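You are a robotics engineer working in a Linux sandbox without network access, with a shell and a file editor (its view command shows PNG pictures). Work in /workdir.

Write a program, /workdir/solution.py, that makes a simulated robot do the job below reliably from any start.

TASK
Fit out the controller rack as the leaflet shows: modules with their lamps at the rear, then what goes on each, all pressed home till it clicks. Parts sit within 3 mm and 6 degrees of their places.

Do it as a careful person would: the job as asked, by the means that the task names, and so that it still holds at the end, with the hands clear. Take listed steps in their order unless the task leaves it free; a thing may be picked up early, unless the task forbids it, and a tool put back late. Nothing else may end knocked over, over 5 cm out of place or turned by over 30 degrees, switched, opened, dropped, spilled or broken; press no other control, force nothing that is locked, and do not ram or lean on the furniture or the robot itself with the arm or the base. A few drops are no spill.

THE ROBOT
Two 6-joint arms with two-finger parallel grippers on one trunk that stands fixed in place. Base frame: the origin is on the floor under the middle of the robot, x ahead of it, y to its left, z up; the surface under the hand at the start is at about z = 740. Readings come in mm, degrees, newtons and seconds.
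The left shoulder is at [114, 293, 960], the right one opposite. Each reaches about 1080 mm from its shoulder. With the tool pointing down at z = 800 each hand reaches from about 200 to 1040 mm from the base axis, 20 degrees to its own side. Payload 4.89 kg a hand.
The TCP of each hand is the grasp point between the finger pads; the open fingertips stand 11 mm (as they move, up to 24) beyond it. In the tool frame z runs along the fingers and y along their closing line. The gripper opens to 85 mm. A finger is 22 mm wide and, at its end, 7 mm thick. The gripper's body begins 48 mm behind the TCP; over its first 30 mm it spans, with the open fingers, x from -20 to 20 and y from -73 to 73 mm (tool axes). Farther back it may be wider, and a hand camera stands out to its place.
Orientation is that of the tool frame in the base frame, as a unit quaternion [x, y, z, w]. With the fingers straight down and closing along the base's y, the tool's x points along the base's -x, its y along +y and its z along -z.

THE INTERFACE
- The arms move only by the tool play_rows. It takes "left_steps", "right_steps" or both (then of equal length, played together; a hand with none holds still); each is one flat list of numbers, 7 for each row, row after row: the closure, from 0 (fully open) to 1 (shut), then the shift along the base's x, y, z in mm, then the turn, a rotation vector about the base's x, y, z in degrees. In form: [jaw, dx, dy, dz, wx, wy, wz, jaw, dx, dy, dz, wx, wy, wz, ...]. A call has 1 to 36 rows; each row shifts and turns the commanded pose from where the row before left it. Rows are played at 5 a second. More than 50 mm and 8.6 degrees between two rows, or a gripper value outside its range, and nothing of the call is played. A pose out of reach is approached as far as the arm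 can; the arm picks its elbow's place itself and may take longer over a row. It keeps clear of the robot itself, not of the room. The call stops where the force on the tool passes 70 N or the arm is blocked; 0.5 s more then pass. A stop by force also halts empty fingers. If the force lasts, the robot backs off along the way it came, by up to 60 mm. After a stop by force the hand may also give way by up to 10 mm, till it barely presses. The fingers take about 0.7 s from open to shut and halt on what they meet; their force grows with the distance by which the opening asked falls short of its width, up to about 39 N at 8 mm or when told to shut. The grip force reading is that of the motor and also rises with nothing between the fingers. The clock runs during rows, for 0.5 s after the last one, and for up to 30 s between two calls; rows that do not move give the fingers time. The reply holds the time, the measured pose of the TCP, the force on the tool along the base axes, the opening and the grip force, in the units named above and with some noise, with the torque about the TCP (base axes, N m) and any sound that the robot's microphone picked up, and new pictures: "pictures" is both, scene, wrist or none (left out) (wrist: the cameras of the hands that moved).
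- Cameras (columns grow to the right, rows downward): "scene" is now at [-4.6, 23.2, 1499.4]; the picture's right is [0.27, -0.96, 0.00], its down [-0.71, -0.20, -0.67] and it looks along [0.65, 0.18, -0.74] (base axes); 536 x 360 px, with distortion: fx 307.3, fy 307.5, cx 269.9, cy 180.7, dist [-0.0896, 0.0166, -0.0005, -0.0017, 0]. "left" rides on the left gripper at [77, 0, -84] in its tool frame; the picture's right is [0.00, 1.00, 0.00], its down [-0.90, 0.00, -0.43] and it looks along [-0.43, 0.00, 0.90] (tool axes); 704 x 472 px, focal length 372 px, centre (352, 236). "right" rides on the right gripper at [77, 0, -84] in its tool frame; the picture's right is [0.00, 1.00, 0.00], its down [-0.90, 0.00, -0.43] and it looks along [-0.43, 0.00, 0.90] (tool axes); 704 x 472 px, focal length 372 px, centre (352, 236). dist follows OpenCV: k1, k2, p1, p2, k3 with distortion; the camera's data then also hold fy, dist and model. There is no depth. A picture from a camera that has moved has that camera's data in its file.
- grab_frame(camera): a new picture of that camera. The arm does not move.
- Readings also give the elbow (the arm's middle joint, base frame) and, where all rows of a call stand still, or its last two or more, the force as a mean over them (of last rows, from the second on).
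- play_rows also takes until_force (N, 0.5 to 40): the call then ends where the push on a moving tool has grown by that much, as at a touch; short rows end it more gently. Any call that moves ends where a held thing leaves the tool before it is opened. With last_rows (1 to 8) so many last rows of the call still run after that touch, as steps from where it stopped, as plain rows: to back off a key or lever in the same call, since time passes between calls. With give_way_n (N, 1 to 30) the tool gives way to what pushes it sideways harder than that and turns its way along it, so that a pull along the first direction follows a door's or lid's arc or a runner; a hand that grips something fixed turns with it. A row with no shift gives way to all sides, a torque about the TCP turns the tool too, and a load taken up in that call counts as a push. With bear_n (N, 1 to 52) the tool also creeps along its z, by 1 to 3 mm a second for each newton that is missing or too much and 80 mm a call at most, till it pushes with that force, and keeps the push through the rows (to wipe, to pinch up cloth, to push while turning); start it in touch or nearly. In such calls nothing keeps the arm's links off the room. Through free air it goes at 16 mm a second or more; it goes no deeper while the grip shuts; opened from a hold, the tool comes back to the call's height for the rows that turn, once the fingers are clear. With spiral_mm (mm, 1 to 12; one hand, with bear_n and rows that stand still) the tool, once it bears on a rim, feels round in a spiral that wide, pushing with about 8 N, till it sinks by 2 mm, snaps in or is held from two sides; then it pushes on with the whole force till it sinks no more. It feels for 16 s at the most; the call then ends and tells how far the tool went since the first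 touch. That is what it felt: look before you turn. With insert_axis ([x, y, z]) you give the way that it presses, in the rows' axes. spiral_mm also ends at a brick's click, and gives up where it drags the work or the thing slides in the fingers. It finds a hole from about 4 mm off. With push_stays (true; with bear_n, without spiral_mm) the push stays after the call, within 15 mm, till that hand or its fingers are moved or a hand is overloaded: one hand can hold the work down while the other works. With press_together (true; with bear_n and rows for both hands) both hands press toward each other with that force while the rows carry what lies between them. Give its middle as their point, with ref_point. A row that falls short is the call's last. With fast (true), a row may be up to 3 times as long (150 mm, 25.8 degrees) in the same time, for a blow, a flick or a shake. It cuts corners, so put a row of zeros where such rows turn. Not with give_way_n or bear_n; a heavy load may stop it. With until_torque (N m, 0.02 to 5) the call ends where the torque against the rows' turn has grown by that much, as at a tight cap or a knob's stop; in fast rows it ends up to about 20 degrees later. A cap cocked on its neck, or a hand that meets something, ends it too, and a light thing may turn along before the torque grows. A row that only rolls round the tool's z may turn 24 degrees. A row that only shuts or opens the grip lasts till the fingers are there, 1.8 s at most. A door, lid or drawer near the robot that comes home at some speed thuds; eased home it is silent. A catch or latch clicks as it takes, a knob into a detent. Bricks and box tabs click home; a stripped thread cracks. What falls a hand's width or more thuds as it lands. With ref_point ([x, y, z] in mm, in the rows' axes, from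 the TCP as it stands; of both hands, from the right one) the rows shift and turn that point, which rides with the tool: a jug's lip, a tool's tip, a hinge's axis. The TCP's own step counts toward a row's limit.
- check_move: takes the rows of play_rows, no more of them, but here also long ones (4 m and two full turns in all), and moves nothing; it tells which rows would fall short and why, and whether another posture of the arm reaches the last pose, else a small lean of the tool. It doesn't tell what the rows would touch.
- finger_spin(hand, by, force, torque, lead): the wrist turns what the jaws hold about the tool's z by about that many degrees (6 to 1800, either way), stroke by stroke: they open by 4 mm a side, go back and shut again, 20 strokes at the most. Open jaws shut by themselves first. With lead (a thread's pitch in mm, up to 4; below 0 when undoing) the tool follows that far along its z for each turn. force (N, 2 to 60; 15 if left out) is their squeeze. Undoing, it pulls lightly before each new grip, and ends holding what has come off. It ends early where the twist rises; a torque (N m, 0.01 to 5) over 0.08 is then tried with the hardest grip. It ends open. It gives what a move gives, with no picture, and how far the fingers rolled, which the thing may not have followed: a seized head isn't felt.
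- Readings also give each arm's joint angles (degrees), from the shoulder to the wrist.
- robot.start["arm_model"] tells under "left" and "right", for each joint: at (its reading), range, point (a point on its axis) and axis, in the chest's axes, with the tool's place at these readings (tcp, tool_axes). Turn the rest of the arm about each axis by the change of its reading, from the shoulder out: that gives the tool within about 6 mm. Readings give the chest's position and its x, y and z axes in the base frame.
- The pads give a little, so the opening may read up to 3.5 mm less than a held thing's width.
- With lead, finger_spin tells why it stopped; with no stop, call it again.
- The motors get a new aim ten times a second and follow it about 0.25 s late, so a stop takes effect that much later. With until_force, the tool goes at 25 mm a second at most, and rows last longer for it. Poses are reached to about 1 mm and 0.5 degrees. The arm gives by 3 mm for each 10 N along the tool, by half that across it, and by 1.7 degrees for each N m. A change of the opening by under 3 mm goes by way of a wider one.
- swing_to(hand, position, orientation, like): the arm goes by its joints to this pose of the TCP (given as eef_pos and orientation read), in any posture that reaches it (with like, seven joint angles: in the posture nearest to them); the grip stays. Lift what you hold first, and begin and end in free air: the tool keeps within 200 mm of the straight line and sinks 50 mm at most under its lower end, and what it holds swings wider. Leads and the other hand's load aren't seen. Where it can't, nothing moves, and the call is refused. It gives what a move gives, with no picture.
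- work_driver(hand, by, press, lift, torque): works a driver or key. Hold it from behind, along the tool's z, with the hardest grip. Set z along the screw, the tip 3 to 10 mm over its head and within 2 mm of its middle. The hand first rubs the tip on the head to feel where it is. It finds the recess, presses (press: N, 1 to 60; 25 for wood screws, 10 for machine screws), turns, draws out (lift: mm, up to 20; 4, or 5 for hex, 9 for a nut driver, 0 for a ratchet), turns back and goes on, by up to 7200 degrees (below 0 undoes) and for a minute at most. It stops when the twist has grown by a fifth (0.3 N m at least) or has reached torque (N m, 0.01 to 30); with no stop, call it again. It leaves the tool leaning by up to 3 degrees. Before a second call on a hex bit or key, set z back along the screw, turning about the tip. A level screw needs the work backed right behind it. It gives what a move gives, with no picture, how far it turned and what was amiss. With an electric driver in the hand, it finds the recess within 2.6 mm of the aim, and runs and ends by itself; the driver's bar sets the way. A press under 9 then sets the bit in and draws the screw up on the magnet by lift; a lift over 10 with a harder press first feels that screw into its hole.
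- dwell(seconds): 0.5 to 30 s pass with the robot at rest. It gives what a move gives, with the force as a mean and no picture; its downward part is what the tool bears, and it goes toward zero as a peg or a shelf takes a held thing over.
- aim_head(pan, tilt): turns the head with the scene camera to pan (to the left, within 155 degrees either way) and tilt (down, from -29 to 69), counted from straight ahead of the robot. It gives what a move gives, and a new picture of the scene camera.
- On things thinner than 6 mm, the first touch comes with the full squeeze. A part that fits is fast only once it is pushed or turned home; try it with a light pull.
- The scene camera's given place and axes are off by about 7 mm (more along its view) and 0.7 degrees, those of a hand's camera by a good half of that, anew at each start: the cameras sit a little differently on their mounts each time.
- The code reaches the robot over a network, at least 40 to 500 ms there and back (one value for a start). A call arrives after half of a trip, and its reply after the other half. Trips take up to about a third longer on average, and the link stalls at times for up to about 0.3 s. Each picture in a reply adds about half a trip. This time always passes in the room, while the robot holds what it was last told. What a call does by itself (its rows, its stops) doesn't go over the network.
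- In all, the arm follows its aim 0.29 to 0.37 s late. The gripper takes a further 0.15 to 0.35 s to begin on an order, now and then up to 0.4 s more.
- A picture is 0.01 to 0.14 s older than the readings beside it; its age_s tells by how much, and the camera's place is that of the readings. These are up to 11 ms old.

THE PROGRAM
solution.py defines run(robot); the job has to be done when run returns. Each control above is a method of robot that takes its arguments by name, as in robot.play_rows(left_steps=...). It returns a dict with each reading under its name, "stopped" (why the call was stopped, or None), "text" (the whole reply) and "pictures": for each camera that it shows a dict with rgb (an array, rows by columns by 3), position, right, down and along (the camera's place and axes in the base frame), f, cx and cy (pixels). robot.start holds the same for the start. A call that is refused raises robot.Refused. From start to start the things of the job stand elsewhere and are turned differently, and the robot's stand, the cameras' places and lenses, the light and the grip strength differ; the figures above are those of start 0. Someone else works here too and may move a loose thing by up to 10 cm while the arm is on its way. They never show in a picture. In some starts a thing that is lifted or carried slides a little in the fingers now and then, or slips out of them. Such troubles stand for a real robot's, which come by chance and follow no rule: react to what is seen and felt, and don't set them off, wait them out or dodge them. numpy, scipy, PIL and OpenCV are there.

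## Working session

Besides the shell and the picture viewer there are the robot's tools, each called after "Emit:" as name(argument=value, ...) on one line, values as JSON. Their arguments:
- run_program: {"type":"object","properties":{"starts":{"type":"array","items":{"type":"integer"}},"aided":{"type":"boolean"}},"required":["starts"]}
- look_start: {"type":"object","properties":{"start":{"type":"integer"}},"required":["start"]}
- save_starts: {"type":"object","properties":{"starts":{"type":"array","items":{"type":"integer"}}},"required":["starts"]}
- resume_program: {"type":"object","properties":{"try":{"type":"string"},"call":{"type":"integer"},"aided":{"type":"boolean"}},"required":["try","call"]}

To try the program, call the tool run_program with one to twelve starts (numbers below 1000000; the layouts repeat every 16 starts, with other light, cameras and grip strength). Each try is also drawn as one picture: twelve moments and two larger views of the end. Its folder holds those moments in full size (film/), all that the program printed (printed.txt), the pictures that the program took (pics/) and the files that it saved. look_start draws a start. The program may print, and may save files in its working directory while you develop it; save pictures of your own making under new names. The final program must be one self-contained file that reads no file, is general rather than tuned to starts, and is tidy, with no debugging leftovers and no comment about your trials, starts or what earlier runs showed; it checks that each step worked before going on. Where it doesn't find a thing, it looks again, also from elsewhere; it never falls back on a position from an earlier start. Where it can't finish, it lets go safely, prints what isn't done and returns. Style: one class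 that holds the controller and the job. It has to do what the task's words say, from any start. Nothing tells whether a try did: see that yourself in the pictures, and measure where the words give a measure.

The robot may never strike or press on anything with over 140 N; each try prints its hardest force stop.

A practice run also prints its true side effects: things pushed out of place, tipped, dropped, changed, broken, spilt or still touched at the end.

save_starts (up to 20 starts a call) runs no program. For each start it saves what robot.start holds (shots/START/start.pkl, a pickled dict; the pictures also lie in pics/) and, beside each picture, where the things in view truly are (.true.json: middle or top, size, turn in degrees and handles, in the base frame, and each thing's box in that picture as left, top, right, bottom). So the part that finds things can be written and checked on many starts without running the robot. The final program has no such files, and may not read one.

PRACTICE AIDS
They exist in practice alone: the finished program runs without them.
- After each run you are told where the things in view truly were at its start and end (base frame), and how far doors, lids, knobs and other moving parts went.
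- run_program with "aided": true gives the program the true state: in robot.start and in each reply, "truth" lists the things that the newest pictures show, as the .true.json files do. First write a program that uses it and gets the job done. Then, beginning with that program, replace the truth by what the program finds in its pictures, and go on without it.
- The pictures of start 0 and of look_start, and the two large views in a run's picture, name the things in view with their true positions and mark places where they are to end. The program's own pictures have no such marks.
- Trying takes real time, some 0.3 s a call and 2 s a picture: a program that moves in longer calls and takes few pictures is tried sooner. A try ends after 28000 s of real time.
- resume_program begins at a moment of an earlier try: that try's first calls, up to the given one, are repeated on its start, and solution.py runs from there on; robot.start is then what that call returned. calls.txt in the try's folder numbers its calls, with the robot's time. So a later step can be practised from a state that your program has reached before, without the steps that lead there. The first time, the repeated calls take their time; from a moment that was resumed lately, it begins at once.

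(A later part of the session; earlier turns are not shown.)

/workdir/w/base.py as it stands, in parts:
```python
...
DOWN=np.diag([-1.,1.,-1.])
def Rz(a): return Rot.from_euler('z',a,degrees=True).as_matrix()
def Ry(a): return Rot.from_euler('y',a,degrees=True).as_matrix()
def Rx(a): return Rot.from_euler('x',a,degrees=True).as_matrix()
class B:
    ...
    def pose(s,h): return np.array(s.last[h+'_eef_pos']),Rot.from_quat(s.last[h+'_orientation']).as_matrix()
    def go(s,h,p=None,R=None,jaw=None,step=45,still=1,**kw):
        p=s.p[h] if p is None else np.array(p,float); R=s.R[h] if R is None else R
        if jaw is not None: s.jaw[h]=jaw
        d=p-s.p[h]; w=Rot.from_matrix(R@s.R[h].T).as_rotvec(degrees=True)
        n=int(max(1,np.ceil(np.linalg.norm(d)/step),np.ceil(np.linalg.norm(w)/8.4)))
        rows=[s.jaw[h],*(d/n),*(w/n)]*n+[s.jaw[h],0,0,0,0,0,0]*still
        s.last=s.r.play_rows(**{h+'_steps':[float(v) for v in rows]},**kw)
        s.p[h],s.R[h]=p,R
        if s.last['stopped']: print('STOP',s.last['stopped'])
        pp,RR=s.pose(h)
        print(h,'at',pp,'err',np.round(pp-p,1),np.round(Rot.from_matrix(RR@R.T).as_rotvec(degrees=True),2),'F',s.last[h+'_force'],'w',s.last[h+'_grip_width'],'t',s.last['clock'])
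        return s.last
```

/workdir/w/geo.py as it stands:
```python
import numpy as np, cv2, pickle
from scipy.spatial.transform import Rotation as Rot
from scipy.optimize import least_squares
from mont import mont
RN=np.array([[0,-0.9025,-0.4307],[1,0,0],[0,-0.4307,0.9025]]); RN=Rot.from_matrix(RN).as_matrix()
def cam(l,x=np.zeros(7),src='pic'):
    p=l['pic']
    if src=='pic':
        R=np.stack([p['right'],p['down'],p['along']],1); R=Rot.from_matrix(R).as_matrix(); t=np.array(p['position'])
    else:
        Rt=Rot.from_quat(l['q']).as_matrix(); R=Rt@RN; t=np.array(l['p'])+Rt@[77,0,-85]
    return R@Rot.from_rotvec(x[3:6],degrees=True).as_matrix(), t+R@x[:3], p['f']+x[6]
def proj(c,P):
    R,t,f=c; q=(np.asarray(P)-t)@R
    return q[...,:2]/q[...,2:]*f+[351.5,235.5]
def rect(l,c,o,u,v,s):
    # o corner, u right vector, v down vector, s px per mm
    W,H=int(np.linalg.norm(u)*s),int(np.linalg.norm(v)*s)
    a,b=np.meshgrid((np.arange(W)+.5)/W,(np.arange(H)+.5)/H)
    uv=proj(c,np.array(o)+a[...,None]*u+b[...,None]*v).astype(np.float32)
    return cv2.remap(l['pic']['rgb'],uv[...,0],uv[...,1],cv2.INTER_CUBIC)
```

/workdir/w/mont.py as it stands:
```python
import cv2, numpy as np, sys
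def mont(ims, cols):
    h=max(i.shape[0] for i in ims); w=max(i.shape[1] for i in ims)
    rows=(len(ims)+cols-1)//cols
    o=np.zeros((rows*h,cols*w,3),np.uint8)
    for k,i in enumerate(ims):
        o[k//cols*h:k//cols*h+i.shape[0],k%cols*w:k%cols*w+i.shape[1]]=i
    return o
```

View /workdir/w/a.png

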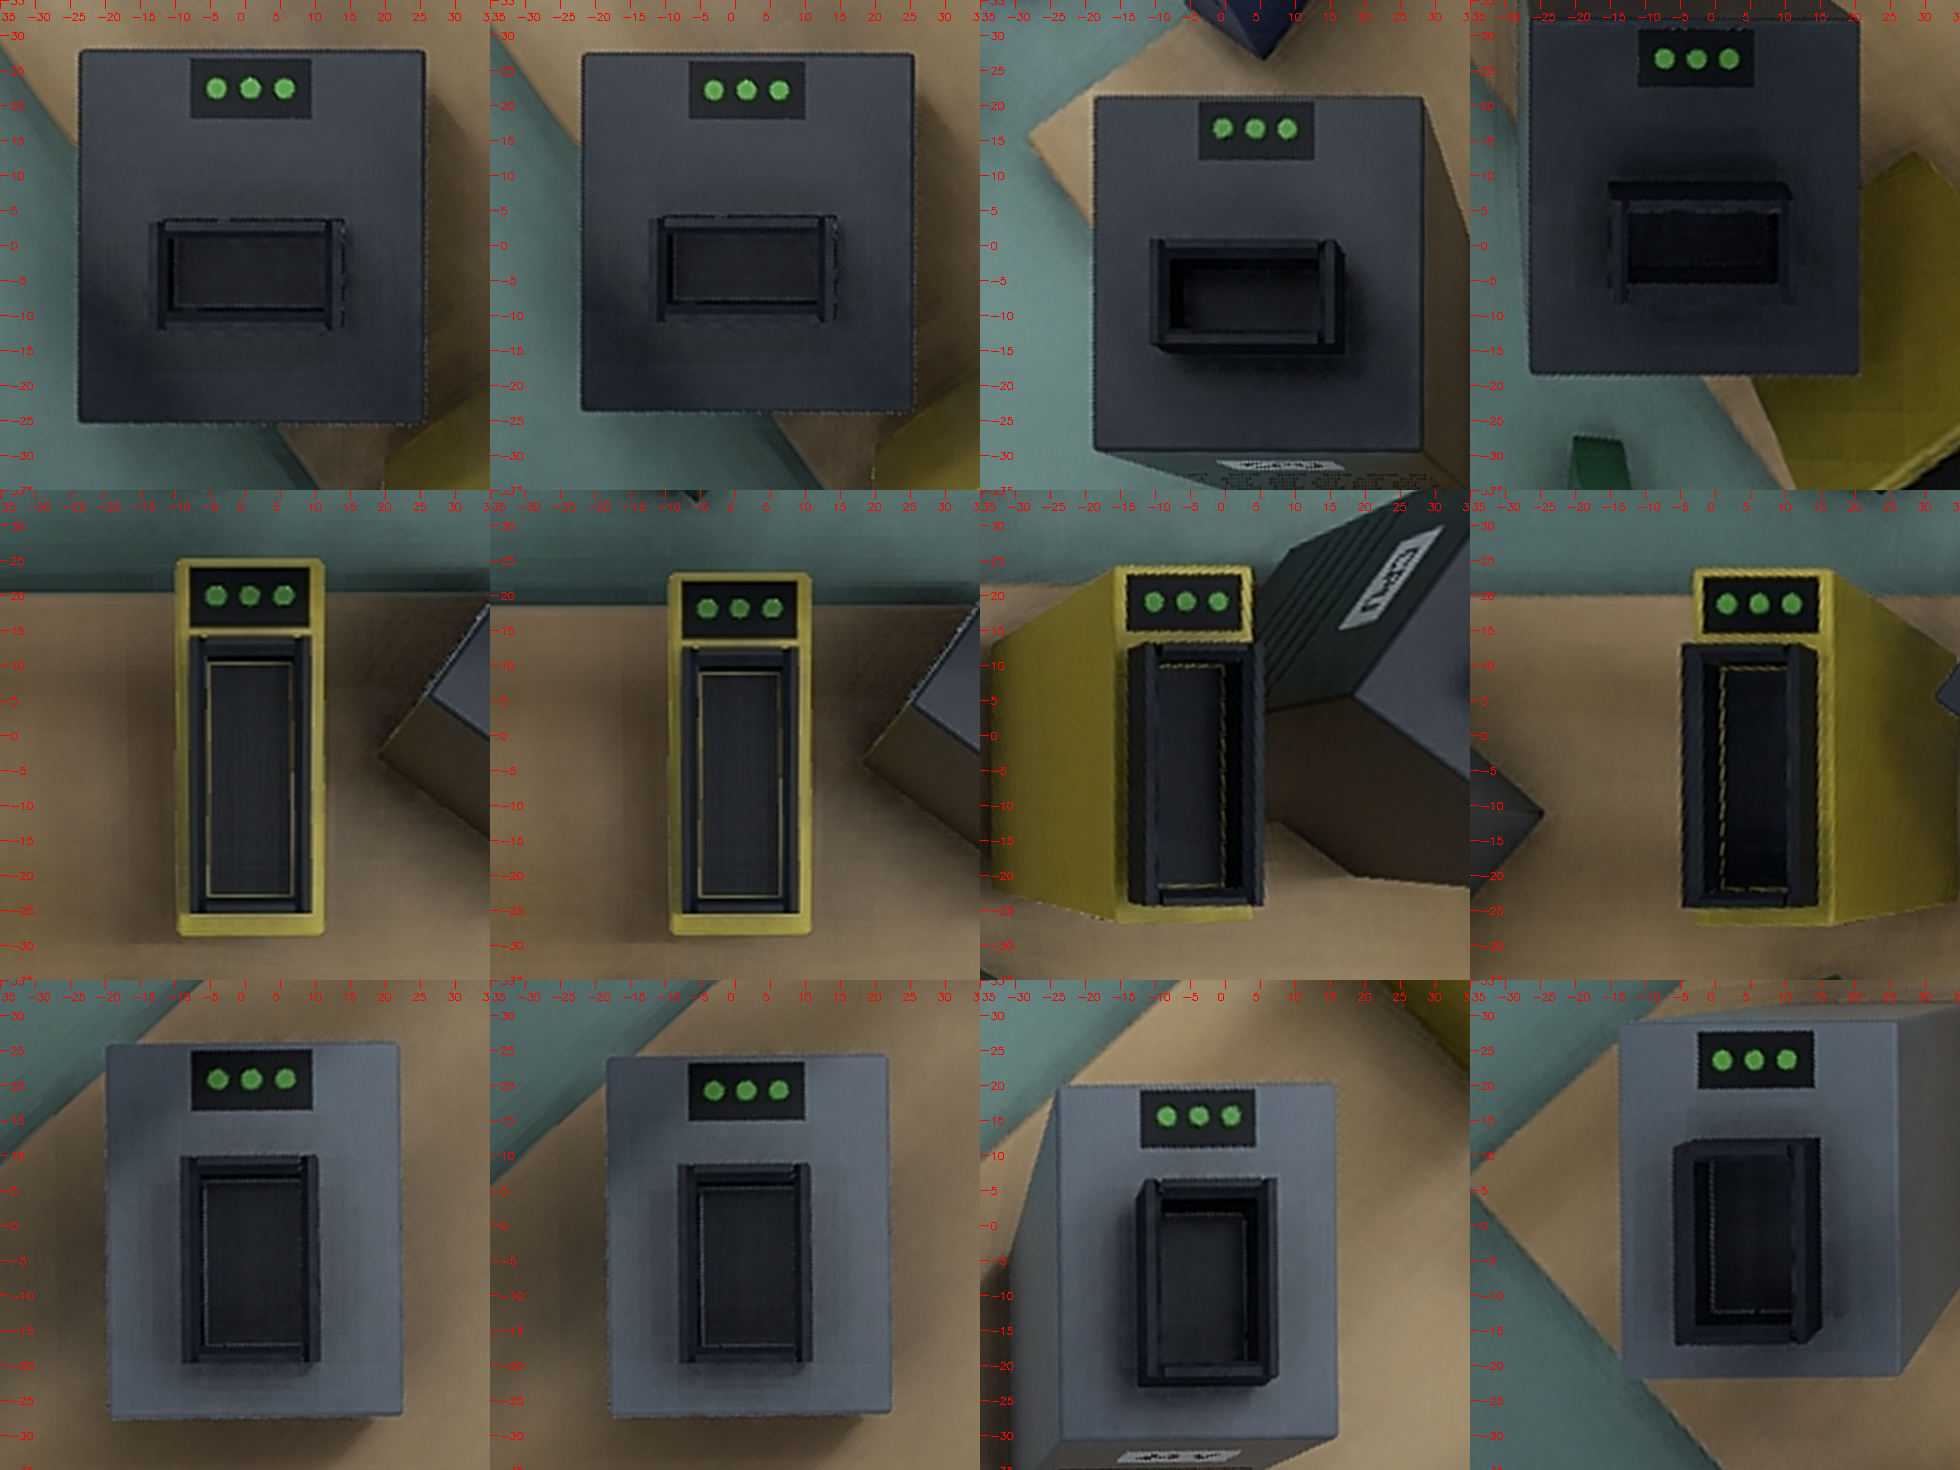

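```bash
cd /workdir; cat w/base.py > solution.py; cat >> solution.py <<'E'
def tip(w): return 11+np.sqrt(57.5**2-(w/2-5.5)**2)-44
def run(robot):
    b=B(robot); log=[]; h='right'
    def snap(r,tag):
        log.append(dict(tag=tag,h=h,pic=r['pictures'][h],p=r[h+'_eef_pos'],q=r[h+'_orientation'],w=r[h+'_grip_width'],truth=r['truth']))
    def extra(r):
        print('   >>',[l for l in r['text'].split('\n') if not l.startswith(('left','right_j','right_el','chest','head','right j','right_or','clock'))])
    def job(name,c,yaw,w,half,grip,target,tyaw,depth,open_):
        # grip: how far the tips reach below the top
        zt=half-grip+tip(w)
        b.go(h,[c[0],c[1],900],Rz(yaw)@DOWN,jaw=1-open_/85)
        snap(b.go(h,[c[0],c[1],c[2]+zt+30],pictures='wrist'),'pre')
        b.go(h,[c[0],c[1],c[2]+zt],until_force=8)
        r=b.go(h,jaw=1,still=3,pictures='wrist'); snap(r,'grip'); extra(r)
        b.go(h,[c[0],c[1],c[2]+zt+95])
        b.go(h,[target[0],target[1],c[2]+zt+95],Rz(tyaw)@DOWN)
        r=b.go(h,[target[0],target[1],target[2]+zt+depth+4],pictures='wrist',still=2); snap(r,'hover'); extra(r)
        print([t for t in r['truth'] if t['name']==name])
        for k in range(int((depth+4)/2)+7):
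            r=b.go(h,b.p[h]-[0,0,2],still=2); extra(r)
            if r[h+'_force'][2]>45 or r['stopped']: break
        r=b.go(h,[target[0],target[1],target[2]+zt],pictures='wrist'); snap(r,'in'); extra(r)
        print([t for t in r['truth'] if t['name']==name])
        r=b.go(h,[target[0],target[1],target[2]+zt+2],still=2); extra(r)
        r=b.go(h,[target[0],target[1],target[2]+zt],still=2); extra(r)
        r=b.go(h,jaw=1-open_/85,still=3); extra(r)
        r=b.go(h,b.p[h]+[0,0,50],pictures='wrist'); snap(r,'after')
        print([t for t in r['truth'] if t['name']==name])
    job('analogue module',[598,36,782],108-180,56,34,36,[595,-135-69.2,798],90-180,8,80)
    job('terminal block',[572,199,759],-54+90,12,11,13,[591,-135-69.2,837],0,6,30)
    job('processor module',[645,124,782],144-180,56,34,36,[595,-135+32.2,798],90,8,80)
    job('memory cartridge',[688,1,751],148-180,10,11,13,[591,-135+32.2,837],-90,6,30)
    pickle.dump(log,open('log.pkl','wb'))
E
```

```text
(no output)
```

Emit:
run_program(starts=[0], aided=true)

```text
start 0: the program ran to its end; ended at 169 s after 98 calls; force stops 0; side effects: none; picture: runs/004_start0/film.png
truly, at the start (base frame, mm): power module middle [619.0, 304.0, 782.0], turned -132.0 degrees; processor module middle [645.0, 124.0, 782.0], turned 144.0 degrees; input module middle [633.0, 188.0, 782.0], turned -90.0 degrees; output module middle [535.0, 369.0, 782.0], turned -21.0 degrees; analogue module middle [598.0, 36.0, 782.0], turned 108.0 degrees; counter module middle [778.0, 242.0, 774.0], turned 47.0 degrees; power connector middle [505.0, 131.0, 759.0], turned -47.0 degrees; memory cartridge middle [688.0, 1.0, 751.0], turned 148.0 degrees; terminal block middle [682.0, 416.0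, 746.0], turned 88.0 degrees; terminal block middle [572.0, 199.0, 759.0], turned -54.0 degrees; terminal block middle [715.0, 206.0, 751.0], turned -42.0 degrees; terminal block middle [425.0, 389.0, 751.0], turned 104.0 degrees; controller rack middle [595.0, -135.0, 756.0], turned -90.0 degrees; controller leaflet middle [843.0, -40.0, 873.0], turned -91.0 degrees; hose plug middle [698.0, 442.0, 746.0], turned 90.0 degrees; hose plug middle [698.0, 478.0, 746.0], turned -90.0 degrees
truly, at the end (base frame, mm): power module middle [619.0, 304.0, 782.0], turned -132.0 degrees; processor module middle [595.0, -103.0, 798.0], turned -90.0 degrees; input module middle [634.0, 189.0, 782.0], turned -91.0 degrees; output module middle [535.0, 369.0, 782.0], turned -21.0 degrees; analogue module middle [598.0, 37.0, 782.0], turned 108.0 degrees; counter module middle [778.0, 242.0, 774.0], turned 47.0 degrees; power connector middle [505.0, 131.0, 759.0], turned -47.0 degrees; memory cartridge middle [590.0, -103.0, 837.0], turned 90.0 degrees; terminal block middle [682.0, 416.0, 746.0], turned 88.0 degrees; terminal block middle [589.0, -202.0, 775.0], turned -90.0 degrees; terminal block middle [715.0, 206.0, 751.0], turned -42.0 degrees; terminal block middle [425.0, 389.0, 751.0], turned 104.0 degrees; controller rack middle [595.0, -135.0, 756.0], turned -90.0 degrees; controller leaflet middle [843.0, -40.0, 873.0], turned -91.0 degrees; module board middle [585.0, 210.0, 744.0], turned -90.0 degrees; hose plug middle [698.0, 442.0, 746.0], turned 90.0 degrees
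>> ['right_eef_pos: [590.3, -102.7, 861.2]', 'right_force: [-8.7, -6.0, 25.0]', 'right_mean force: [-8.22, -5.79, 24.1]', 'right_torque: [-0.24, 0.27, -0.06]', 'right_grip_width: 9.9', 'right_grasp_force: 38.6']
right at [ 590.4 -102.7  861.2] err [-0.6  0.1 13.7] [-0.49  0.32 -0.08] F [-10.6, -6.7, 29.3] w 9.9 t 158.9
   >> ['right_eef_pos: [590.4, -102.7, 861.2]', 'right_force: [-10.6, -6.7, 29.3]', 'right_mean force: [-11.61, -6.71, 29.04]', 'right_torque: [-0.27, 0.35, -0.02]', 'right_grip_width: 9.9', 'right_grasp_force: 38.6']
right at [ 590.4 -102.6  861.2] err [-0.6  0.2 15.7] [-0.49  0.16 -0.08] F [-12.7, -7.1, 33.6] w 9.9 t 160.4
   >> ['right_eef_pos: [590.4, -102.6, 861.2]', 'right_force: [-12.7, -7.1, 33.6]', 'right_mean force: [-13.0, -7.48, 33.39]', 'right_torque: [-0.28, 0.35, -0.01]', 'right_grip_width: 9.9', 'right_grasp_force: 39.1']
right at [ 590.2 -102.7  861.2] err [-0.8  0.1  1.7] [-0.4   0.24 -0.08] F [-2.7, -3.2, 0.3] w 9.9 t 161.6
   >> ['right_eef_pos: [590.2, -102.7, 861.2]', 'right_force: [-2.7, -3.2, 0.3]', 'right_torque: [-0.18, 0.08, -0.01]', 'right_grip_width: 9.9', 'right_grasp_force: 39.2']
[{'name': 'memory cartridge', 'centre': [590.0, -103.0, 837.0], 'size': [22.0, 10.0, 22.0], 'yaw': 90.0, 'tilt': 0, 'foot_top_z': [826.0, 848.0]}]
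right at [ 590.5 -102.7  861.3] err [-0.5  0.1 -0.2] [-0.4   0.24 -0.08] F [-3.7, -3.8, -2.0] w 9.9 t 163.2
   >> ['right_eef_pos: [590.5, -102.7, 861.3]', 'right_force: [-3.7, -3.8, -2.0]', 'right_mean force: [-3.86, -3.54, -1.89]', 'right_torque: [-0.14, 0.04, -0.04]', 'right_grip_width: 9.9', 'right_grasp_force: 38.8']
right at [ 590.5 -102.7  861.3] err [-0.5  0.1  1.8] [-0.49  0.32 -0.08] F [-5.1, -3.3, 1.7] w 9.9 t 164.6
   >> ['right_eef_pos: [590.5, -102.7, 861.3]', 'right_force: [-5.1, -3.3, 1.7]', 'right_mean force: [-5.12, -4.29, 2.53]', 'right_torque: [-0.17, 0.11, -0.04]', 'right_grip_width: 9.9', 'right_grasp_force: 38.8']
right at [ 590.4 -102.8  861.3] err [-0.6  0.   1.8] [-0.49  0.32 -0.08] F [0.5, 0.6, 0.3] w 30.3 t 167.0
   >> ['right_eef_pos: [590.4, -102.8, 861.3]', 'right_force: [0.5, 0.6, 0.3]', 'right_mean force: [-0.05, 0.1, 0.06]', 'right_torque: [0.0, 0.02, 0.0]', 'right_grip_width: 30.3', 'right_grasp_force: 0.2']
right at [ 591.  -101.7  911.3] err [0.  1.1 1.8] [-0.24 -0.24 -0.16] F [-0.5, 0.7, -0.2] w 30.3 t 168.5
[{'name': 'memory cartridge', 'centre': [590.0, -103.0, 837.0], 'size': [22.0, 10.0, 22.0], 'yaw': 90.0, 'tilt': 0, 'foot_top_z': [826.0, 848.0]}]
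```

```bash
cd /workdir; sed -E "s/'right_(eef_pos|force|mean force|grip_width|grasp_force): [^']*',? ?//g" runs/004_start0/printed.txt | awk '/>>/{printf "%s\n",$0;next}{printf "\n%s",$0}' | grep -v '^$' | cut -c1-260 | sed -n '1,14p;30,85p'; cd w; python3 -c "
from geo import *
L=pickle.load(open('../runs/004_start0/log.pkl','rb'))
ims=[cv2.resize(cv2.rotate(l['pic']['rgb'][...,::-1],cv2.ROTATE_180),None,fx=.6,fy=.6,interpolation=cv2.INTER_AREA) for l in L]
cv2.imwrite('a.png',mont(ims,5))"
```

```text
right at [597.5  35.6 899.9] err [-0.5 -0.4 -0.1] [-0.16 -0.03 -0.02] F [0.0, -0.5, -0.2] w 80.4 t 2.8
right at [597.3  35.5 830.9] err [-0.7 -0.5  1. ] [-0.16 -0.03 -0.02] F [-0.3, 0.3, 0.3] w 80.4 t 4.3
right at [598.   35.7 800.2] err [ 0.  -0.3  0.3] [-0.16 -0.03 -0.02] F [0.9, 0.3, -0.8] w 80.4 t 6.6
right at [598.   35.7 800.5] err [ 0.  -0.3  0.6] [-0.16 -0.03 -0.02] F [1.0, -0.4, -0.2] w 56.1 t 8.8   >> ['right_torque: [-0.01, -0.01, 0.0]', ]
STOP stopped in row 4 (right hand): the held thing left the tool; the commanded pose is now the measured one
right at [598.   36.8 895.9] err [0.  0.8 1. ] [-0.13 -0.19 -0.02] F [-0.2, -0.5, 0.3] w 0.0 t 11.1
right at [ 594.1 -202.6  896.6] err [-0.9  1.6  1.7] [-0.08 -0.24 -0.32] F [0.2, 0.5, -0.5] w 0.0 t 13.4
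right at [ 595.5 -203.2  829.8] err [0.5 1.  1.9] [-0.08 -0.24 -0.16] F [0.0, 0.1, -0.6] w 0.0 t 15.0   >> ['right_torque: [-0.03, -0.01, 0.06]', ]
[{'name': 'analogue module', 'centre': [598.0, 37.0, 782.0], 'size': [22.0, 56.0, 68.0], 'yaw': 108.0, 'tilt': 0, 'foot_top_z': [748.0, 816.0]}]
right at [ 595.5 -202.1  827.8] err [0.5 2.1 1.9] [-0.08 -0.24 -0.16] F [0.3, 0.6, 0.3] w 0.0 t 16.5   >> ['right_torque: [0.02, 0.02, -0.05]', ]
right at [ 594.5 -202.5  825.9] err [-0.5  1.7  2. ] [-0.08 -0.24 -0.16] F [0.4, -0.2, 0.2] w 0.0 t 18.0   >> ['right_torque: [0.03, 0.01, 0.01]', ]
right at [ 595.1 -202.4  823. ] err [0.1 1.8 1.1] [-0.08 -0.24 -0.16] F [0.0, -0.1, 0.8] w 0.0 t 19.4   >> ['right_torque: [0.02, 0.0, 0.0]', ]
right at [ 595.4 -203.   821.4] err [0.4 1.2 1.5] [-0.08 -0.24 -0.16] F [0.0, 0.3, -0.1] w 0.0 t 20.9   >> ['right_torque: [0.01, -0.01, -0.03]', ]
right at [ 595.3 -203.   819.4] err [0.3 1.2 1.5] [-0.08 -0.24 -0.16] F [-0.4, 0.6, 0.1] w 0.0 t 22.3   >> ['right_torque: [-0.01, 0.03, 0.05]', ]
right at [572.6 200.2 901.8] err [0.6 1.2 1.8] [ 0.07 -0.22  0.11] F [0.2, 0.1, -0.4] w 30.6 t 46.1
right at [572.4 200.4 813. ] err [0.4 1.4 1.5] [ 0.07 -0.22  0.11] F [-0.1, -0.7, 0.1] w 30.6 t 47.5
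right at [572.6 201.3 783.2] err [0.6 2.3 1.7] [ 0.22 -0.29  0.11] F [0.1, -0.8, 0.1] w 30.6 t 49.9
right at [572.6 201.3 783.1] err [0.6 2.3 1.6] [ 0.07 -0.22  0.11] F [-1.2, -0.1, 0.1] w 12.0 t 52.1   >> ['right_torque: [0.02, -0.03, 0.03]', ]
right at [572.3 201.1 877.8] err [0.3 2.1 1.3] [ 0.07 -0.22  0.11] F [0.0, 0.2, -0.2] w 12.0 t 53.8
right at [ 591.5 -202.7  877.5] err [0.5 1.5 1. ] [ 0.   -0.11  0.11] F [-0.7, 0.4, 0.1] w 12.0 t 56.7
right at [ 591.7 -203.2  870.9] err [0.7 1.  1.4] [ 0.   -0.11  0.11] F [-0.7, -0.4, 0.5] w 12.0 t 58.1   >> ['right_torque: [0.02, 0.0, -0.01]', ]
[{'name': 'terminal block', 'centre': [682.0, 416.0, 746.0], 'size': [12.0, 34.0, 22.0], 'yaw': 88.0, 'tilt': 90, 'foot_top_z': [740.0, 752.0]}, {'name': 'terminal block', 'centre': [590.0, -203.0, 847.0], 'size': [12.0, 34.0, 22.0], 'yaw': -90.0, 'tilt': 1, '
right at [ 591.5 -203.2  869. ] err [0.5 1.  1.5] [ 0.   -0.11  0.11] F [0.5, 0.0, -0.3] w 12.0 t 59.6   >> ['right_torque: [-0.03, 0.02, 0.01]', ]
right at [ 591.5 -203.2  866.9] err [0.5 1.  1.4] [ 0.   -0.11  0.11] F [-0.6, -0.2, -0.2] w 12.0 t 61.1   >> ['right_torque: [0.03, 0.0, 0.01]', ]
right at [ 591.7 -203.2  865. ] err [0.7 1.  1.5] [ 0.   -0.11  0.11] F [-0.1, 0.3, 0.1] w 12.0 t 62.5   >> ['right_torque: [0.01, 0.02, 0.0]', ]
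right at [ 591.8 -203.4  863. ] err [0.8 0.8 1.5] [ 0.   -0.11  0.11] F [0.1, -0.4, 0.8] w 12.0 t 64.0   >> ['right_torque: [-0.02, -0.01, 0.02]', ]
right at [ 591.5 -202.7  861.2] err [0.5 1.5 1.7] [ 0.11 -0.11  0.11] F [0.0, 0.4, 0.2] w 12.0 t 65.4   >> ['right_torque: [0.01, 0.02, -0.02]', ]
right at [ 591.4 -202.7  859.3] err [0.4 1.5 1.8] [ 0.   -0.11  0.11] F [0.0, 1.0, -0.7] w 12.0 t 66.9   >> ['right_torque: [0.01, 0.02, -0.01]', ]
right at [ 591.5 -202.6  857.2] err [0.5 1.6 1.7] [ 0.   -0.11  0.11] F [-0.1, 0.7, -0.6] w 12.0 t 68.3   >> ['right_torque: [-0.03, 0.02, 0.0]', ]
right at [ 591.6 -202.5  855.2] err [0.6 1.7 1.7] [ 0.   -0.11  0.11] F [0.3, -0.6, -0.3] w 12.0 t 69.8   >> ['right_torque: [0.02, 0.04, 0.0]', ]
right at [ 591.6 -202.4  853.1] err [0.6 1.8 1.6] [ 0.   -0.11  0.11] F [0.0, -0.4, -0.2] w 12.0 t 71.2   >> ['right_torque: [0.0, 0.05, -0.01]', ]
right at [ 591.6 -202.5  851. ] err [0.6 1.7 1.5] [ 0.   -0.11  0.11] F [0.9, 0.7, -0.6] w 12.0 t 72.6   >> ['right_torque: [-0.06, 0.01, -0.03]', ]
right at [ 591.7 -202.4  849. ] err [0.7 1.8 1.5] [ 0.   -0.11  0.11] F [0.3, -0.3, 0.6] w 12.0 t 74.1   >> ['right_torque: [-0.02, 0.02, 0.02]', ]
right at [ 591.6 -202.6  847. ] err [0.6 1.6 1.5] [ 0.   -0.11  0.11] F [-0.6, 0.8, -0.4] w 12.0 t 75.5   >> ['right_torque: [-0.04, -0.02, -0.01]', ]
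right at [ 591.5 -202.6  861.3] err [0.5 1.6 1.8] [ 0.   -0.11  0.11] F [-1.2, 0.2, 0.0] w 12.0 t 76.7   >> ['right_torque: [0.01, 0.01, 0.0]', ]
[{'name': 'terminal block', 'centre': [682.0, 416.0, 746.0], 'size': [12.0, 34.0, 22.0], 'yaw': 88.0, 'tilt': 90, 'foot_top_z': [740.0, 752.0]}, {'name': 'terminal block', 'centre': [589.0, -203.0, 837.0], 'size': [12.0, 34.0, 22.0], 'yaw': -90.0, 'tilt': 0, '
right at [ 591.6 -202.6  863.3] err [0.6 1.6 1.8] [ 0.   -0.11  0.11] F [0.1, 0.4, 0.0] w 12.0 t 78.2   >> ['right_torque: [-0.01, 0.02, 0.02]', ]
right at [ 591.7 -202.7  861.2] err [0.7 1.5 1.7] [ 0.   -0.11  0.11] F [-0.3, 0.4, -0.2] w 12.0 t 79.7   >> ['right_torque: [-0.01, 0.01, 0.03]', ]
right at [ 591.7 -202.7  861.2] err [0.7 1.5 1.7] [ 0.   -0.11  0.11] F [-0.2, -0.2, -0.1] w 30.0 t 81.8   >> ['right_torque: [0.01, -0.02, 0.04]', ]
right at [ 591.7 -202.7  910.8] err [0.7 1.5 1.3] [ 0.11 -0.11  0.11] F [-1.0, -0.1, -0.3] w 30.0 t 83.2
[{'name': 'terminal block', 'centre': [682.0, 416.0, 746.0], 'size': [12.0, 34.0, 22.0], 'yaw': 88.0, 'tilt': 90, 'foot_top_z': [740.0, 752.0]}, {'name': 'terminal block', 'centre': [589.0, -202.0, 775.0], 'size': [12.0, 34.0, 22.0], 'yaw': -90.0, 'tilt': 0, '
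right at [645.  124.3 900.8] err [0.  0.3 0.8] [-0.11  0.04 -0.11] F [0.1, -0.3, -0.4] w 80.6 t 85.9
right at [646.  125.  831.3] err [1.  1.  1.4] [-0.07 -0.22 -0.11] F [0.7, -0.4, 1.0] w 80.6 t 87.4
right at [645.2 125.8 801.9] err [0.2 1.8 2. ] [-0.07 -0.22 -0.11] F [-0.4, 0.2, -0.5] w 80.6 t 89.7
right at [645.3 125.9 802.1] err [0.3 1.9 2.2] [-0.07 -0.22 -0.11] F [-0.1, 0.1, 0.1] w 56.0 t 91.9   >> ['right_torque: [-0.05, 0.01, 0.02]', ]
right at [645.4 125.9 896.7] err [0.4 1.9 1.8] [-0.07 -0.22 -0.11] F [0.9, 0.7, -1.3] w 56.0 t 93.7
right at [ 595.7 -101.6  896.8] err [0.7 1.2 1.9] [ 0.16 -0.   -0.16] F [0.5, 0.6, -2.0] w 56.0 t 98.0
right at [ 595.7 -101.6  830. ] err [0.7 1.2 2.1] [ 0.32 -0.   -0.16] F [0.3, 0.3, -1.3] w 56.0 t 99.7   >> ['right_torque: [0.03, 0.03, 0.0]', ]
[{'name': 'processor module', 'centre': [596.0, -101.0, 810.0], 'size': [52.0, 56.0, 68.0], 'yaw': -90.0, 'tilt': 0, 'foot_top_z': [776.0, 844.0]}]
right at [ 595.6 -101.5  827.6] err [0.6 1.3 1.7] [ 0.32 -0.   -0.16] F [-0.1, 0.1, -2.2] w 56.0 t 101.3   >> ['right_torque: [0.03, 0.02, 0.02]', ]
right at [ 595.9 -101.4  825.8] err [0.9 1.4 1.9] [ 0.32 -0.   -0.16] F [-0.6, 0.6, -1.3] w 56.0 t 102.7   >> ['right_torque: [-0.01, 0.0, 0.03]', ]
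right at [ 596.  -101.8  824.9] err [1. 1. 3.] [ 0.24  0.08 -0.08] F [-0.1, -1.2, 2.5] w 56.0 t 104.2   >> ['right_torque: [0.02, 0.07, 0.03]', ]
right at [ 596.  -102.6  824.5] err [1.  0.2 4.6] [ 0.24  0.08 -0.08] F [-0.7, -4.1, 5.8] w 56.0 t 105.6   >> ['right_torque: [0.07, 0.11, 0.05]', ]
right at [ 596.  -102.8  824.4] err [1.  0.  6.5] [ 0.4   0.08 -0.08] F [-1.3, -4.0, 9.7] w 56.0 t 107.0   >> ['right_torque: [0.04, 0.12, 0.07]', ]
right at [ 596.  -102.8  824.3] err [1.  0.  8.4] [ 0.32  0.16 -0.08] F [-2.6, -6.0, 14.2] w 56.0 t 108.5   >> ['right_torque: [-0.03, 0.13, 0.01]', ]
right at [ 595.1 -103.2  821.9] err [ 0.1 -0.4  8. ] [-0.32  0.16 -0.16] F [-3.3, -7.4, 13.2] w 56.0 t 109.9   >> ['right_torque: [-0.29, 0.15, 0.0]', ]
right at [ 595.5 -103.   821.2] err [ 0.5 -0.2  9.3] [-0.41  0.41 -0.16] F [-7.8, -8.6, 17.4] w 56.0 t 111.3   >> ['right_torque: [-0.34, 0.33, 0.04]', ]
right at [ 595.4 -103.2  818.3] err [ 0.4 -0.4  8.4] [-0.16  0.16 -0.16] F [-8.5, -10.8, 16.4] w 56.0 t 112.8   >> ['right_torque: [-0.27, 0.28, 0.01]', 'heard: snap']
right at [ 595.3 -103.2  818.2] err [ 0.3 -0.4 10.3] [-0.16  0.16 -0.16] F [-9.4, -10.1, 20.3] w 56.0 t 114.2   >> ['right_torque: [-0.23, 0.2, 0.04]', ]
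right at [ 595.3 -103.3  818.1] err [ 0.3 -0.5 12.2] [ 0.    0.16 -0.16] F [-11.0, -11.2, 23.8] w 56.0 t 115.6   >> ['right_torque: [-0.19, 0.22, 0.03]', ]
right at [ 595.3 -103.5  818. ] err [ 0.3 -0.7 14.1] [ 0.08  0.08 -0.16] F [-10.8, -12.4, 29.9] w 56.0 t 117.0   >> ['right_torque: [-0.07, 0.28, 0.0]', ]
right at [ 595.4 -103.5  817.9] err [ 0.4 -0.7 16. ] [ 0.24  0.08 -0.16] F [-12.4, -12.2, 34.2] w 56.0 t 118.5   >> ['right_torque: [-0.06, 0.3, -0.01]', ]
right at [ 595.3 -103.5  818. ] err [ 0.3 -0.7  2.1] [ 0.08  0.08 -0.16] F [-4.8, -8.5, 2.6] w 56.0 t 119.7   >> ['right_torque: [-0.07, -0.01, 0.0]', ]
[{'name': 'processor module', 'centre': [595.0, -103.0, 798.0], 'size': [52.0, 56.0, 68.0], 'yaw': -90.0, 'tilt': 0, 'foot_top_z': [764.0, 832.0]}]
right at [ 595.3 -103.3  818.1] err [ 0.3 -0.5  0.2] [-0.08  0.08 -0.16] F [-2.9, -7.9, -1.5] w 56.0 t 121.3   >> ['right_torque: [-0.13, -0.05, 0.04]', ]
right at [ 595.3 -103.3  818.1] err [ 0.3 -0.5  2.2] [-0.08  0.08 -0.16] F [-5.8, -8.4, 1.4] w 56.0 t 122.7   >> ['right_torque: [-0.2, -0.12, 0.01]', ]
right at [ 595.2 -103.3  818.1] err [ 0.2 -0.5  2.2] [-0.08  0.08 -0.16] F [0.5, 0.1, 0.7] w 80.6 t 125.6   >> ['right_torque: [-0.01, -0.02, 0.0]', ]
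right at [ 596.3 -101.1  867.5] err [1.3 1.7 1.6] [-0.08  0.08 -0.16] F [0.6, -0.5, 0.0] w 80.6 t 127.0
[{'name': 'processor module', 'centre': [595.0, -103.0, 798.0], 'size': [52.0, 56.0, 68.0], 'yaw': -90.0, 'tilt': 0, 'foot_top_z': [764.0, 832.0]}]
right at [688.9   2.6 901.6] err [0.9 1.6 1.6] [-0.2  -0.3  -0.05] F [0.2, 0.4, 0.0] w 29.9 t 131.2
```

View /workdir/w/a.png

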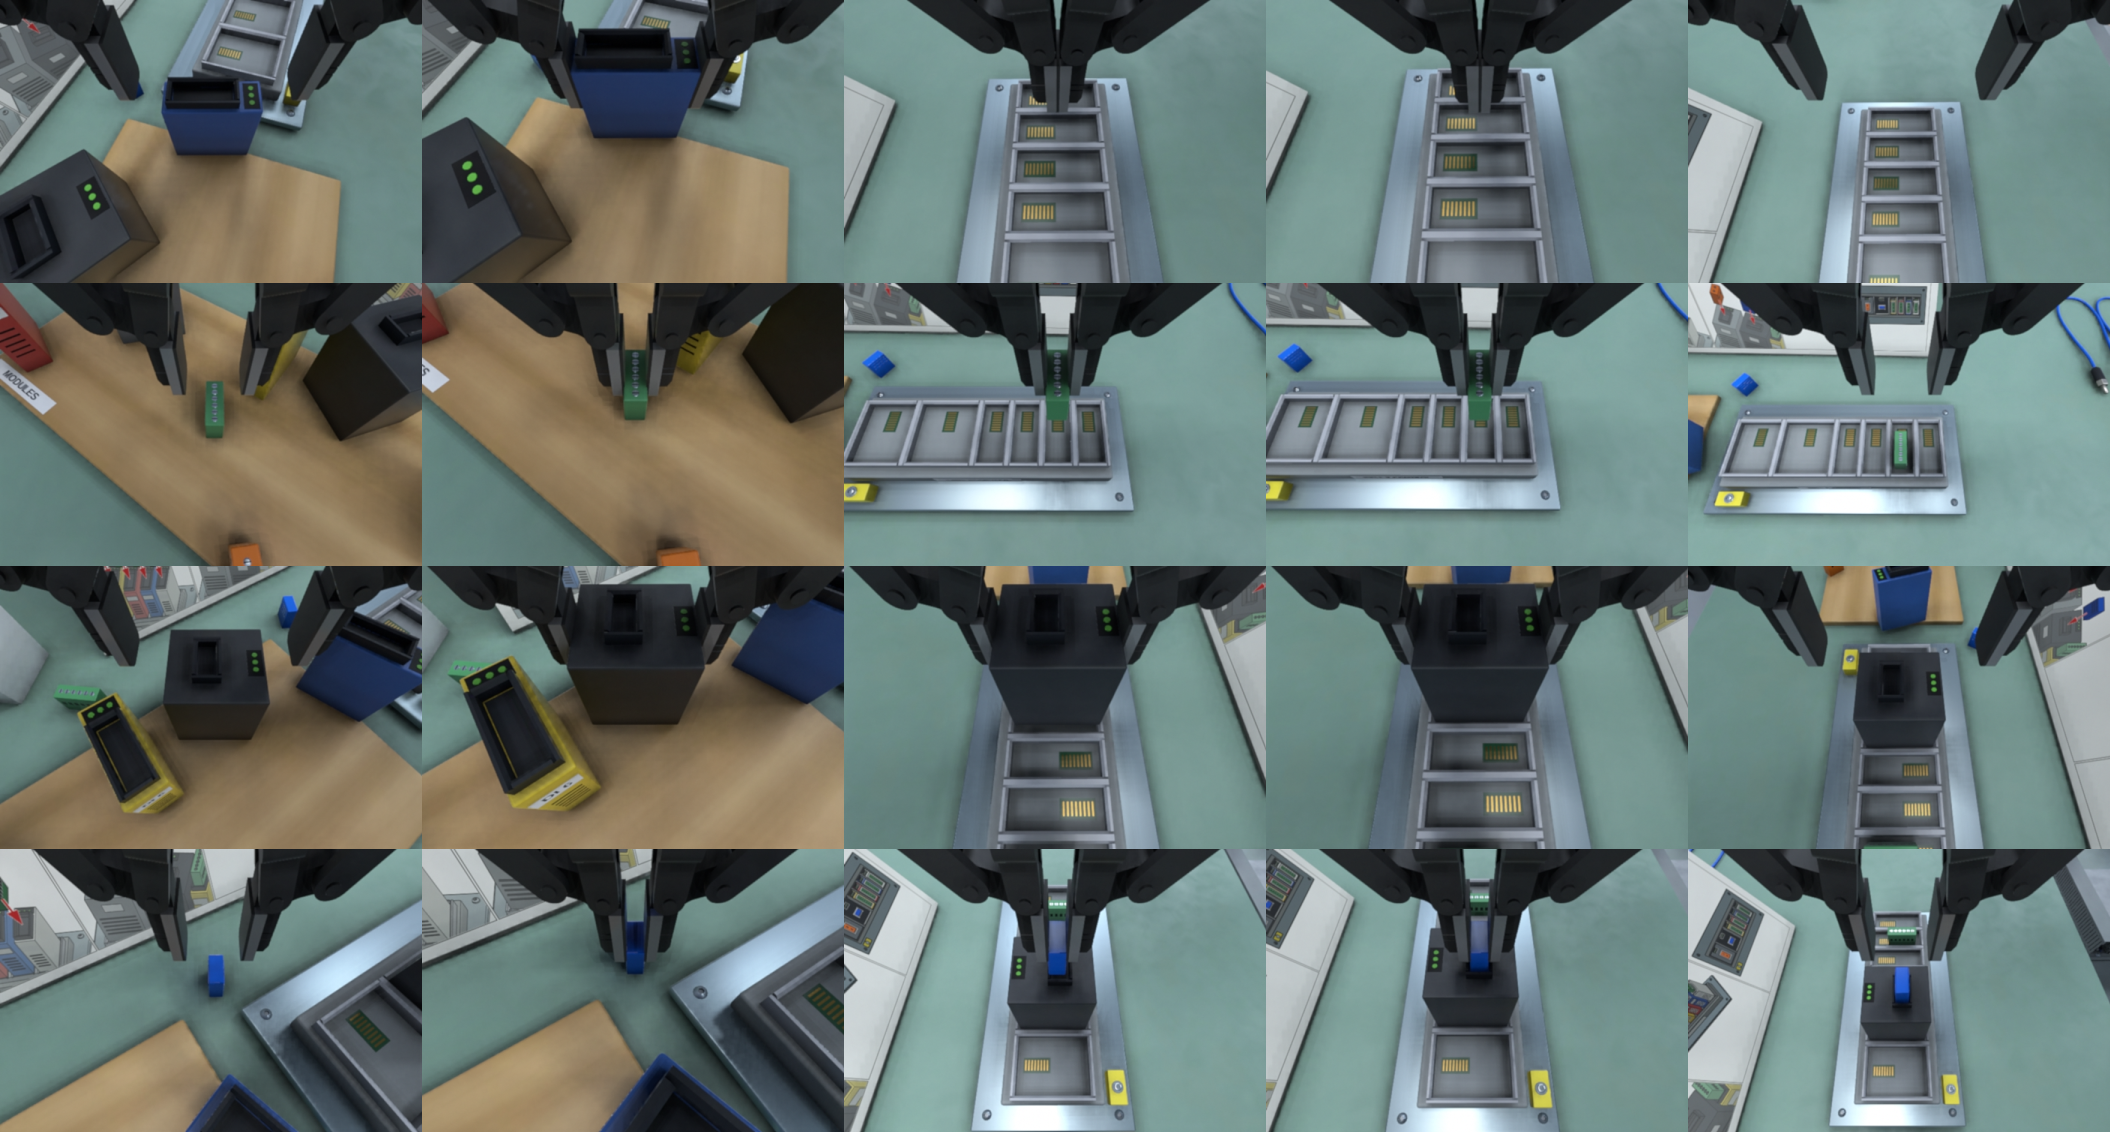

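```bash
cd /workdir; sed -E "s/'right_(eef_pos|force|mean force|grip_width|grasp_force|torque): [^']*',? ?//g" runs/004_start0/printed.txt | awk '/>>/{printf "%s\n",$0;next}{printf "\n%s",$0}' | grep -v '^$' | cut -c1-160 | sed -n '88,103p'; grep -n -i -E "heard|thud" runs/004_start0/printed.txt | cut -c1-20,200-400
cat w/base.py > solution.py; cat >> solution.py <<'E'
def tip(w): return 11+np.sqrt(57.5**2-(w/2-5.5)**2)-44
CAMP=np.array([77.,0,-84]); CAMZ=np.array([-0.4307,0,0.9025])
def run(robot):
    b=B(robot); log=[]
    def snap(r,h,tag=''):
        log.append(dict(tag=tag,h=h,pic=r['pictures'][h],p=r[h+'_eef_pos'],q=r[h+'_orientation'],w=r[h+'_grip_width'],truth=r['truth'],r={k:v for k,v in r.items() if k!='pictures'}))
    def view(h,t,d,yaw,tilt=0,tag=''):
        R=Rz(yaw)@Ry(tilt)@DOWN
        snap(b.go(h,np.array(t)-d*R@CAMZ-R@CAMP,R,pictures='wrist',still=2),h,tag)
    b.go('right',[500,-200,1000])
    b.go('left',[500,300,1000])
    view('left',[843,170,820],330,-90,-10,'leaf')
    view('left',[843,170,820],400,-60,-20,'leaf')
    b.go('left',[500,350,1000],DOWN)
    b.go('right',[450,-100,950],DOWN)
    view('left',[450,-100,1050],380,-90,-60,'grip')
    for yaw,j in [(0,0),(45,0),(90,0),(90,.35),(90,.6),(90,.9),(-90,0)]:
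        b.go('right',R=Rz(yaw)@DOWN,jaw=j,still=4)
        snap(robot.grab_frame(camera='left'),'left','grip')
    b.go('left',[450,300,1000],Rz(-90)@Ry(-60)@DOWN)
    h='right'
    for c,yaw,w,grip in [([688,1,751],-32,10,10),([505,131,759],43,14,10),([572,199,759],36,12,10)]:
        zt=11-grip+tip(w)
        b.go(h,[c[0],c[1],900],Rz(yaw)@DOWN,jaw=.68)
        b.go(h,[c[0],c[1],c[2]+zt+30])
        b.go(h,[c[0],c[1],c[2]+zt],until_force=8)
        b.go(h,jaw=1,still=3)
        b.go(h,[c[0],c[1],900])
        b.go(h,[450,0,950],DOWN)
        view('left',[450,0,925],170,-90,-60,'part')
        b.go(h,R=Rz(-60)@DOWN); snap(robot.grab_frame(camera='left'),'left','part')
        b.go(h,R=Rx(50)@Rz(-60)@DOWN); snap(robot.grab_frame(camera='left'),'left','part')
        b.go(h,R=Rz(120)@DOWN) if 0 else b.go(h,R=DOWN)
        b.go(h,R=Rz(150)@DOWN); snap(robot.grab_frame(camera='left'),'left','part')
        b.go(h,R=DOWN)
        b.go('left',[450,420,1000],Rz(-90)@Ry(-60)@DOWN)
        b.go(h,[c[0],c[1],900],Rz(yaw)@DOWN)
        b.go(h,[c[0],c[1],c[2]+zt+1]); b.go(h,jaw=.68,still=3)
        b.go(h,[c[0],c[1],900])
    pickle.dump(log,open('log.pkl','wb'))
E
python3 - <<'E'
s=open('/workdir/solution.py').read()
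s=s.replace("if s.last['stopped']: print('STOP',s.last['stopped'])","if s.last['stopped']: print('STOP',s.last['stopped']); s.p[h],s.R[h]=s.pose(h)")
open('/workdir/solution.py','w').write(s)
s=open('/workdir/w/base.py').read()
s=s.replace("if s.last['stopped']: print('STOP',s.last['stopped'])","if s.last['stopped']: print('STOP',s.last['stopped']); s.p[h],s.R[h]=s.pose(h)")
open('/workdir/w/base.py','w').write(s)
E
```

```text
right at [689.3   2.7 775. ] err [1.3 1.7 1.5] [-0.2  -0.3  -0.05] F [-0.6, -0.3, 0.1] w 9.9 t 137.4   >> []
right at [689.5   1.3 870.7] err [1.5 0.3 2.2] [-0.2  -0.3  -0.05] F [-0.5, 0.6, -0.7] w 9.9 t 139.1
right at [ 592.2 -101.8  870.3] err [1.2 1.  1.8] [-0.08  0.08 -0.16] F [0.6, 0.0, 0.2] w 9.9 t 141.6
right at [ 591.9 -102.   871.6] err [0.9 0.8 2.1] [-0.16 -0.   -0.16] F [-0.3, -0.2, 0.4] w 9.9 t 143.0   >> []
[{'name': 'memory cartridge', 'centre': [592.0, -102.0, 848.0], 'size': [22.0, 10.0, 22.0], 'yaw': 90.0, 'tilt': 1, 'foot_top_z': [836.0, 859.0]}]
right at [ 591.7 -101.8  869.6] err [0.7 1.  2.1] [-0.16 -0.   -0.16] F [-0.1, -0.2, 0.0] w 9.9 t 144.5   >> []
right at [ 592.  -101.9  867.5] err [1.  0.9 2. ] [-0.16 -0.   -0.16] F [0.3, -0.1, 0.4] w 9.9 t 146.0   >> []
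right at [ 591.7 -101.8  866.4] err [0.7 1.  2.9] [-0.08  0.08 -0.16] F [-1.5, -0.1, 2.3] w 9.9 t 147.4   >> []
right at [ 591.5 -101.6  865.6] err [0.5 1.2 4.1] [-0.08  0.24 -0.16] F [-4.3, -0.4, 5.3] w 9.9 t 148.8   >> []
right at [ 591.3 -101.6  865.3] err [0.3 1.2 5.8] [-0.16  0.16 -0.16] F [-5.9, -2.0, 11.0] w 9.9 t 150.3   >> []
right at [ 590.4 -102.8  861.3] err [-0.6  0.   3.8] [-0.49  0.49 -0.16] F [-5.5, -3.6, 6.9] w 9.9 t 151.7   >> ['heard: snap']
right at [ 590.4 -102.8  861.3] err [-0.6  0.   5.8] [-0.49  0.49 -0.16] F [-7.6, -5.7, 10.6] w 9.9 t 153.1   >> []
right at [ 590.4 -102.8  861.3] err [-0.6  0.   7.8] [-0.49  0.49 -0.16] F [-8.7, -5.4, 13.4] w 9.9 t 154.6   >> []
right at [ 590.4 -102.7  861.3] err [-0.6  0.1  9.8] [-0.49  0.49 -0.16] F [-9.8, -5.5, 20.2] w 9.9 t 156.0   >> []
right at [ 590.3 -102.7  861.2] err [-0.7  0.1 11.7] [-0.49  0.16 -0.08] F [-8.7, -6.0, 25.0] w 9.9 t 157.5   >> []
right at [ 590.4 -102.7  861.2] err [-0.6  0.1 13.7] [-0.49  0.32 -0.08] F [-10.6, -6.7, 29.3] w 9.9 t 158.9   >> []
121:   >> ['right_eet_grasp_force: 38.9', 'heard: snap']
162:   >> ['right_eesp_force: 38.7', 'heard: snap']
```

Emit:
run_program(starts=[0], aided=true)

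```text
start 0: the program crashed; ended at 20 s after 9 calls; force stops 0; side effects: none; picture: runs/005_start0/film.png
truly, at the start (base frame, mm): power module middle [619.0, 304.0, 782.0], turned -132.0 degrees; processor module middle [645.0, 124.0, 782.0], turned 144.0 degrees; input module middle [633.0, 188.0, 782.0], turned -90.0 degrees; output module middle [535.0, 369.0, 782.0], turned -21.0 degrees; analogue module middle [598.0, 36.0, 782.0], turned 108.0 degrees; counter module middle [778.0, 242.0, 774.0], turned 47.0 degrees; power connector middle [505.0, 131.0, 759.0], turned -47.0 degrees; memory cartridge middle [688.0, 1.0, 751.0], turned 148.0 degrees; terminal block middle [682.0, 416.0, 746.0], turned 88.0 degrees; terminal block middle [572.0, 199.0, 759.0], turned -54.0 degrees; terminal block middle [715.0, 206.0, 751.0], turned -42.0 degrees; terminal block middle [425.0, 389.0, 751.0], turned 104.0 degrees; controller rack middle [595.0, -135.0, 756.0], turned -90.0 degrees; controller leaflet middle [843.0, -40.0, 873.0], turned -91.0 degrees; hose plug middle [698.0, 442.0, 746.0], turned 90.0 degrees; hose plug middle [698.0, 478.0, 746.0], turned -90.0 degrees
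truly, at the end (base frame, mm): power module middle [619.0, 304.0, 782.0], turned -132.0 degrees; processor module middle [645.0, 124.0, 782.0], turned 144.0 degrees; input module middle [633.0, 188.0, 782.0], turned -90.0 degrees; output module middle [535.0, 369.0, 782.0], turned -21.0 degrees; analogue module middle [598.0, 36.0, 782.0], turned 108.0 degrees; counter module middle [778.0, 242.0, 774.0], turned 47.0 degrees; power connector middle [505.0, 131.0, 759.0], turned -47.0 degrees; memory cartridge middle [688.0, 1.0, 751.0], turned 148.0 degrees; terminal block middle [682.0, 416.0, 746.0], turned 88.0 degrees; terminal block middle [572.0, 199.0, 759.0], turned -54.0 degrees; terminal block middle [715.0, 206.0, 751.0], turned -42.0 degrees; terminal block middle [425.0, 389.0, 751.0], turned 104.0 degrees; controller rack middle [595.0, -135.0, 756.0], turned -90.0 degrees; module board middle [585.0, 210.0, 744.0], turned -90.0 degrees; controller leaflet middle [843.0, -40.0, 873.0], turned -91.0 degrees
right at [ 499.6 -199.4  999.7] err [-0.4  0.6 -0.3] [ 0.11 -0.11  0.  ] F [0.3, 0.4, 0.1] w 85.1 t 1.8
left at [499.6 299.3 999.5] err [-0.4 -0.7 -0.5] [0. 0. 0.] F [0.8, 0.4, 0.7] w 85.2 t 3.7
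left at [ 842.9  271.2 1019.8] err [-0.1 -0.1  0.5] [ 0.1  -0.01 -0.08] F [-0.1, 0.6, -1.4] w 85.2 t 7.1
left at [ 751.1  331.  1048.6] err [0.2 1.4 0.9] [ 0.22 -0.1  -0.18] F [-0.2, 0.0, -0.3] w 85.2 t 9.2
left at [499.8 350.8 999.3] err [-0.2  0.8 -0.7] [0.   0.11 0.11] F [0.9, -0.3, 0.6] w 85.2 t 12.0
right at [449.5 -99.6 950.4] err [-0.5  0.4  0.4] [0. 0. 0.] F [-0.1, 0.7, 0.0] w 85.1 t 13.6
left at [ 450.7  168.2 1103.5] err [ 0.7  0.6 -0.9] [ 0.09 -0.18  0.01] F [0.7, 0.6, -0.2] w 85.2 t 17.5
right at [449.4 -99.6 950.4] err [-0.6  0.4  0.4] [0. 0. 0.] F [-0.3, -0.1, 0.0] w 85.1 t 19.4
Traceback (most recent call last):
  File "solution.py", line 43, in run
    snap(robot.grab_frame(camera='left'),'left','grip')
    ~~~~^^^^^^^^^^^^^^^^^^^^^^^^^^^^^^^^^^^^^^^^^^^^^^^
  File "solution.py", line 30, in snap
    log.append(dict(tag=tag,h=h,pic=r['pictures'][h],p=r[h+'_eef_pos'],q=r[h+'_orientation'],w=r[h+'_grip_width'],truth=r['truth'],r={k:v for k,v in r.items() if k!='pictures'}))
                                                       ~^^^^^^^^^^^^^^
KeyError: 'left_eef_pos'
```

```bash
cd /workdir; python3 - <<'E'
s=open('/workdir/solution.py').read()
s=s.replace("    def snap(r,h,tag=''):\n","    def snap(r,h,tag=''):\n        if h+'_eef_pos' not in r: print(list(r)); r={**b.last,**r}\n")
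open('/workdir/solution.py','w').write(s)
E
```

```text
(no output)
```

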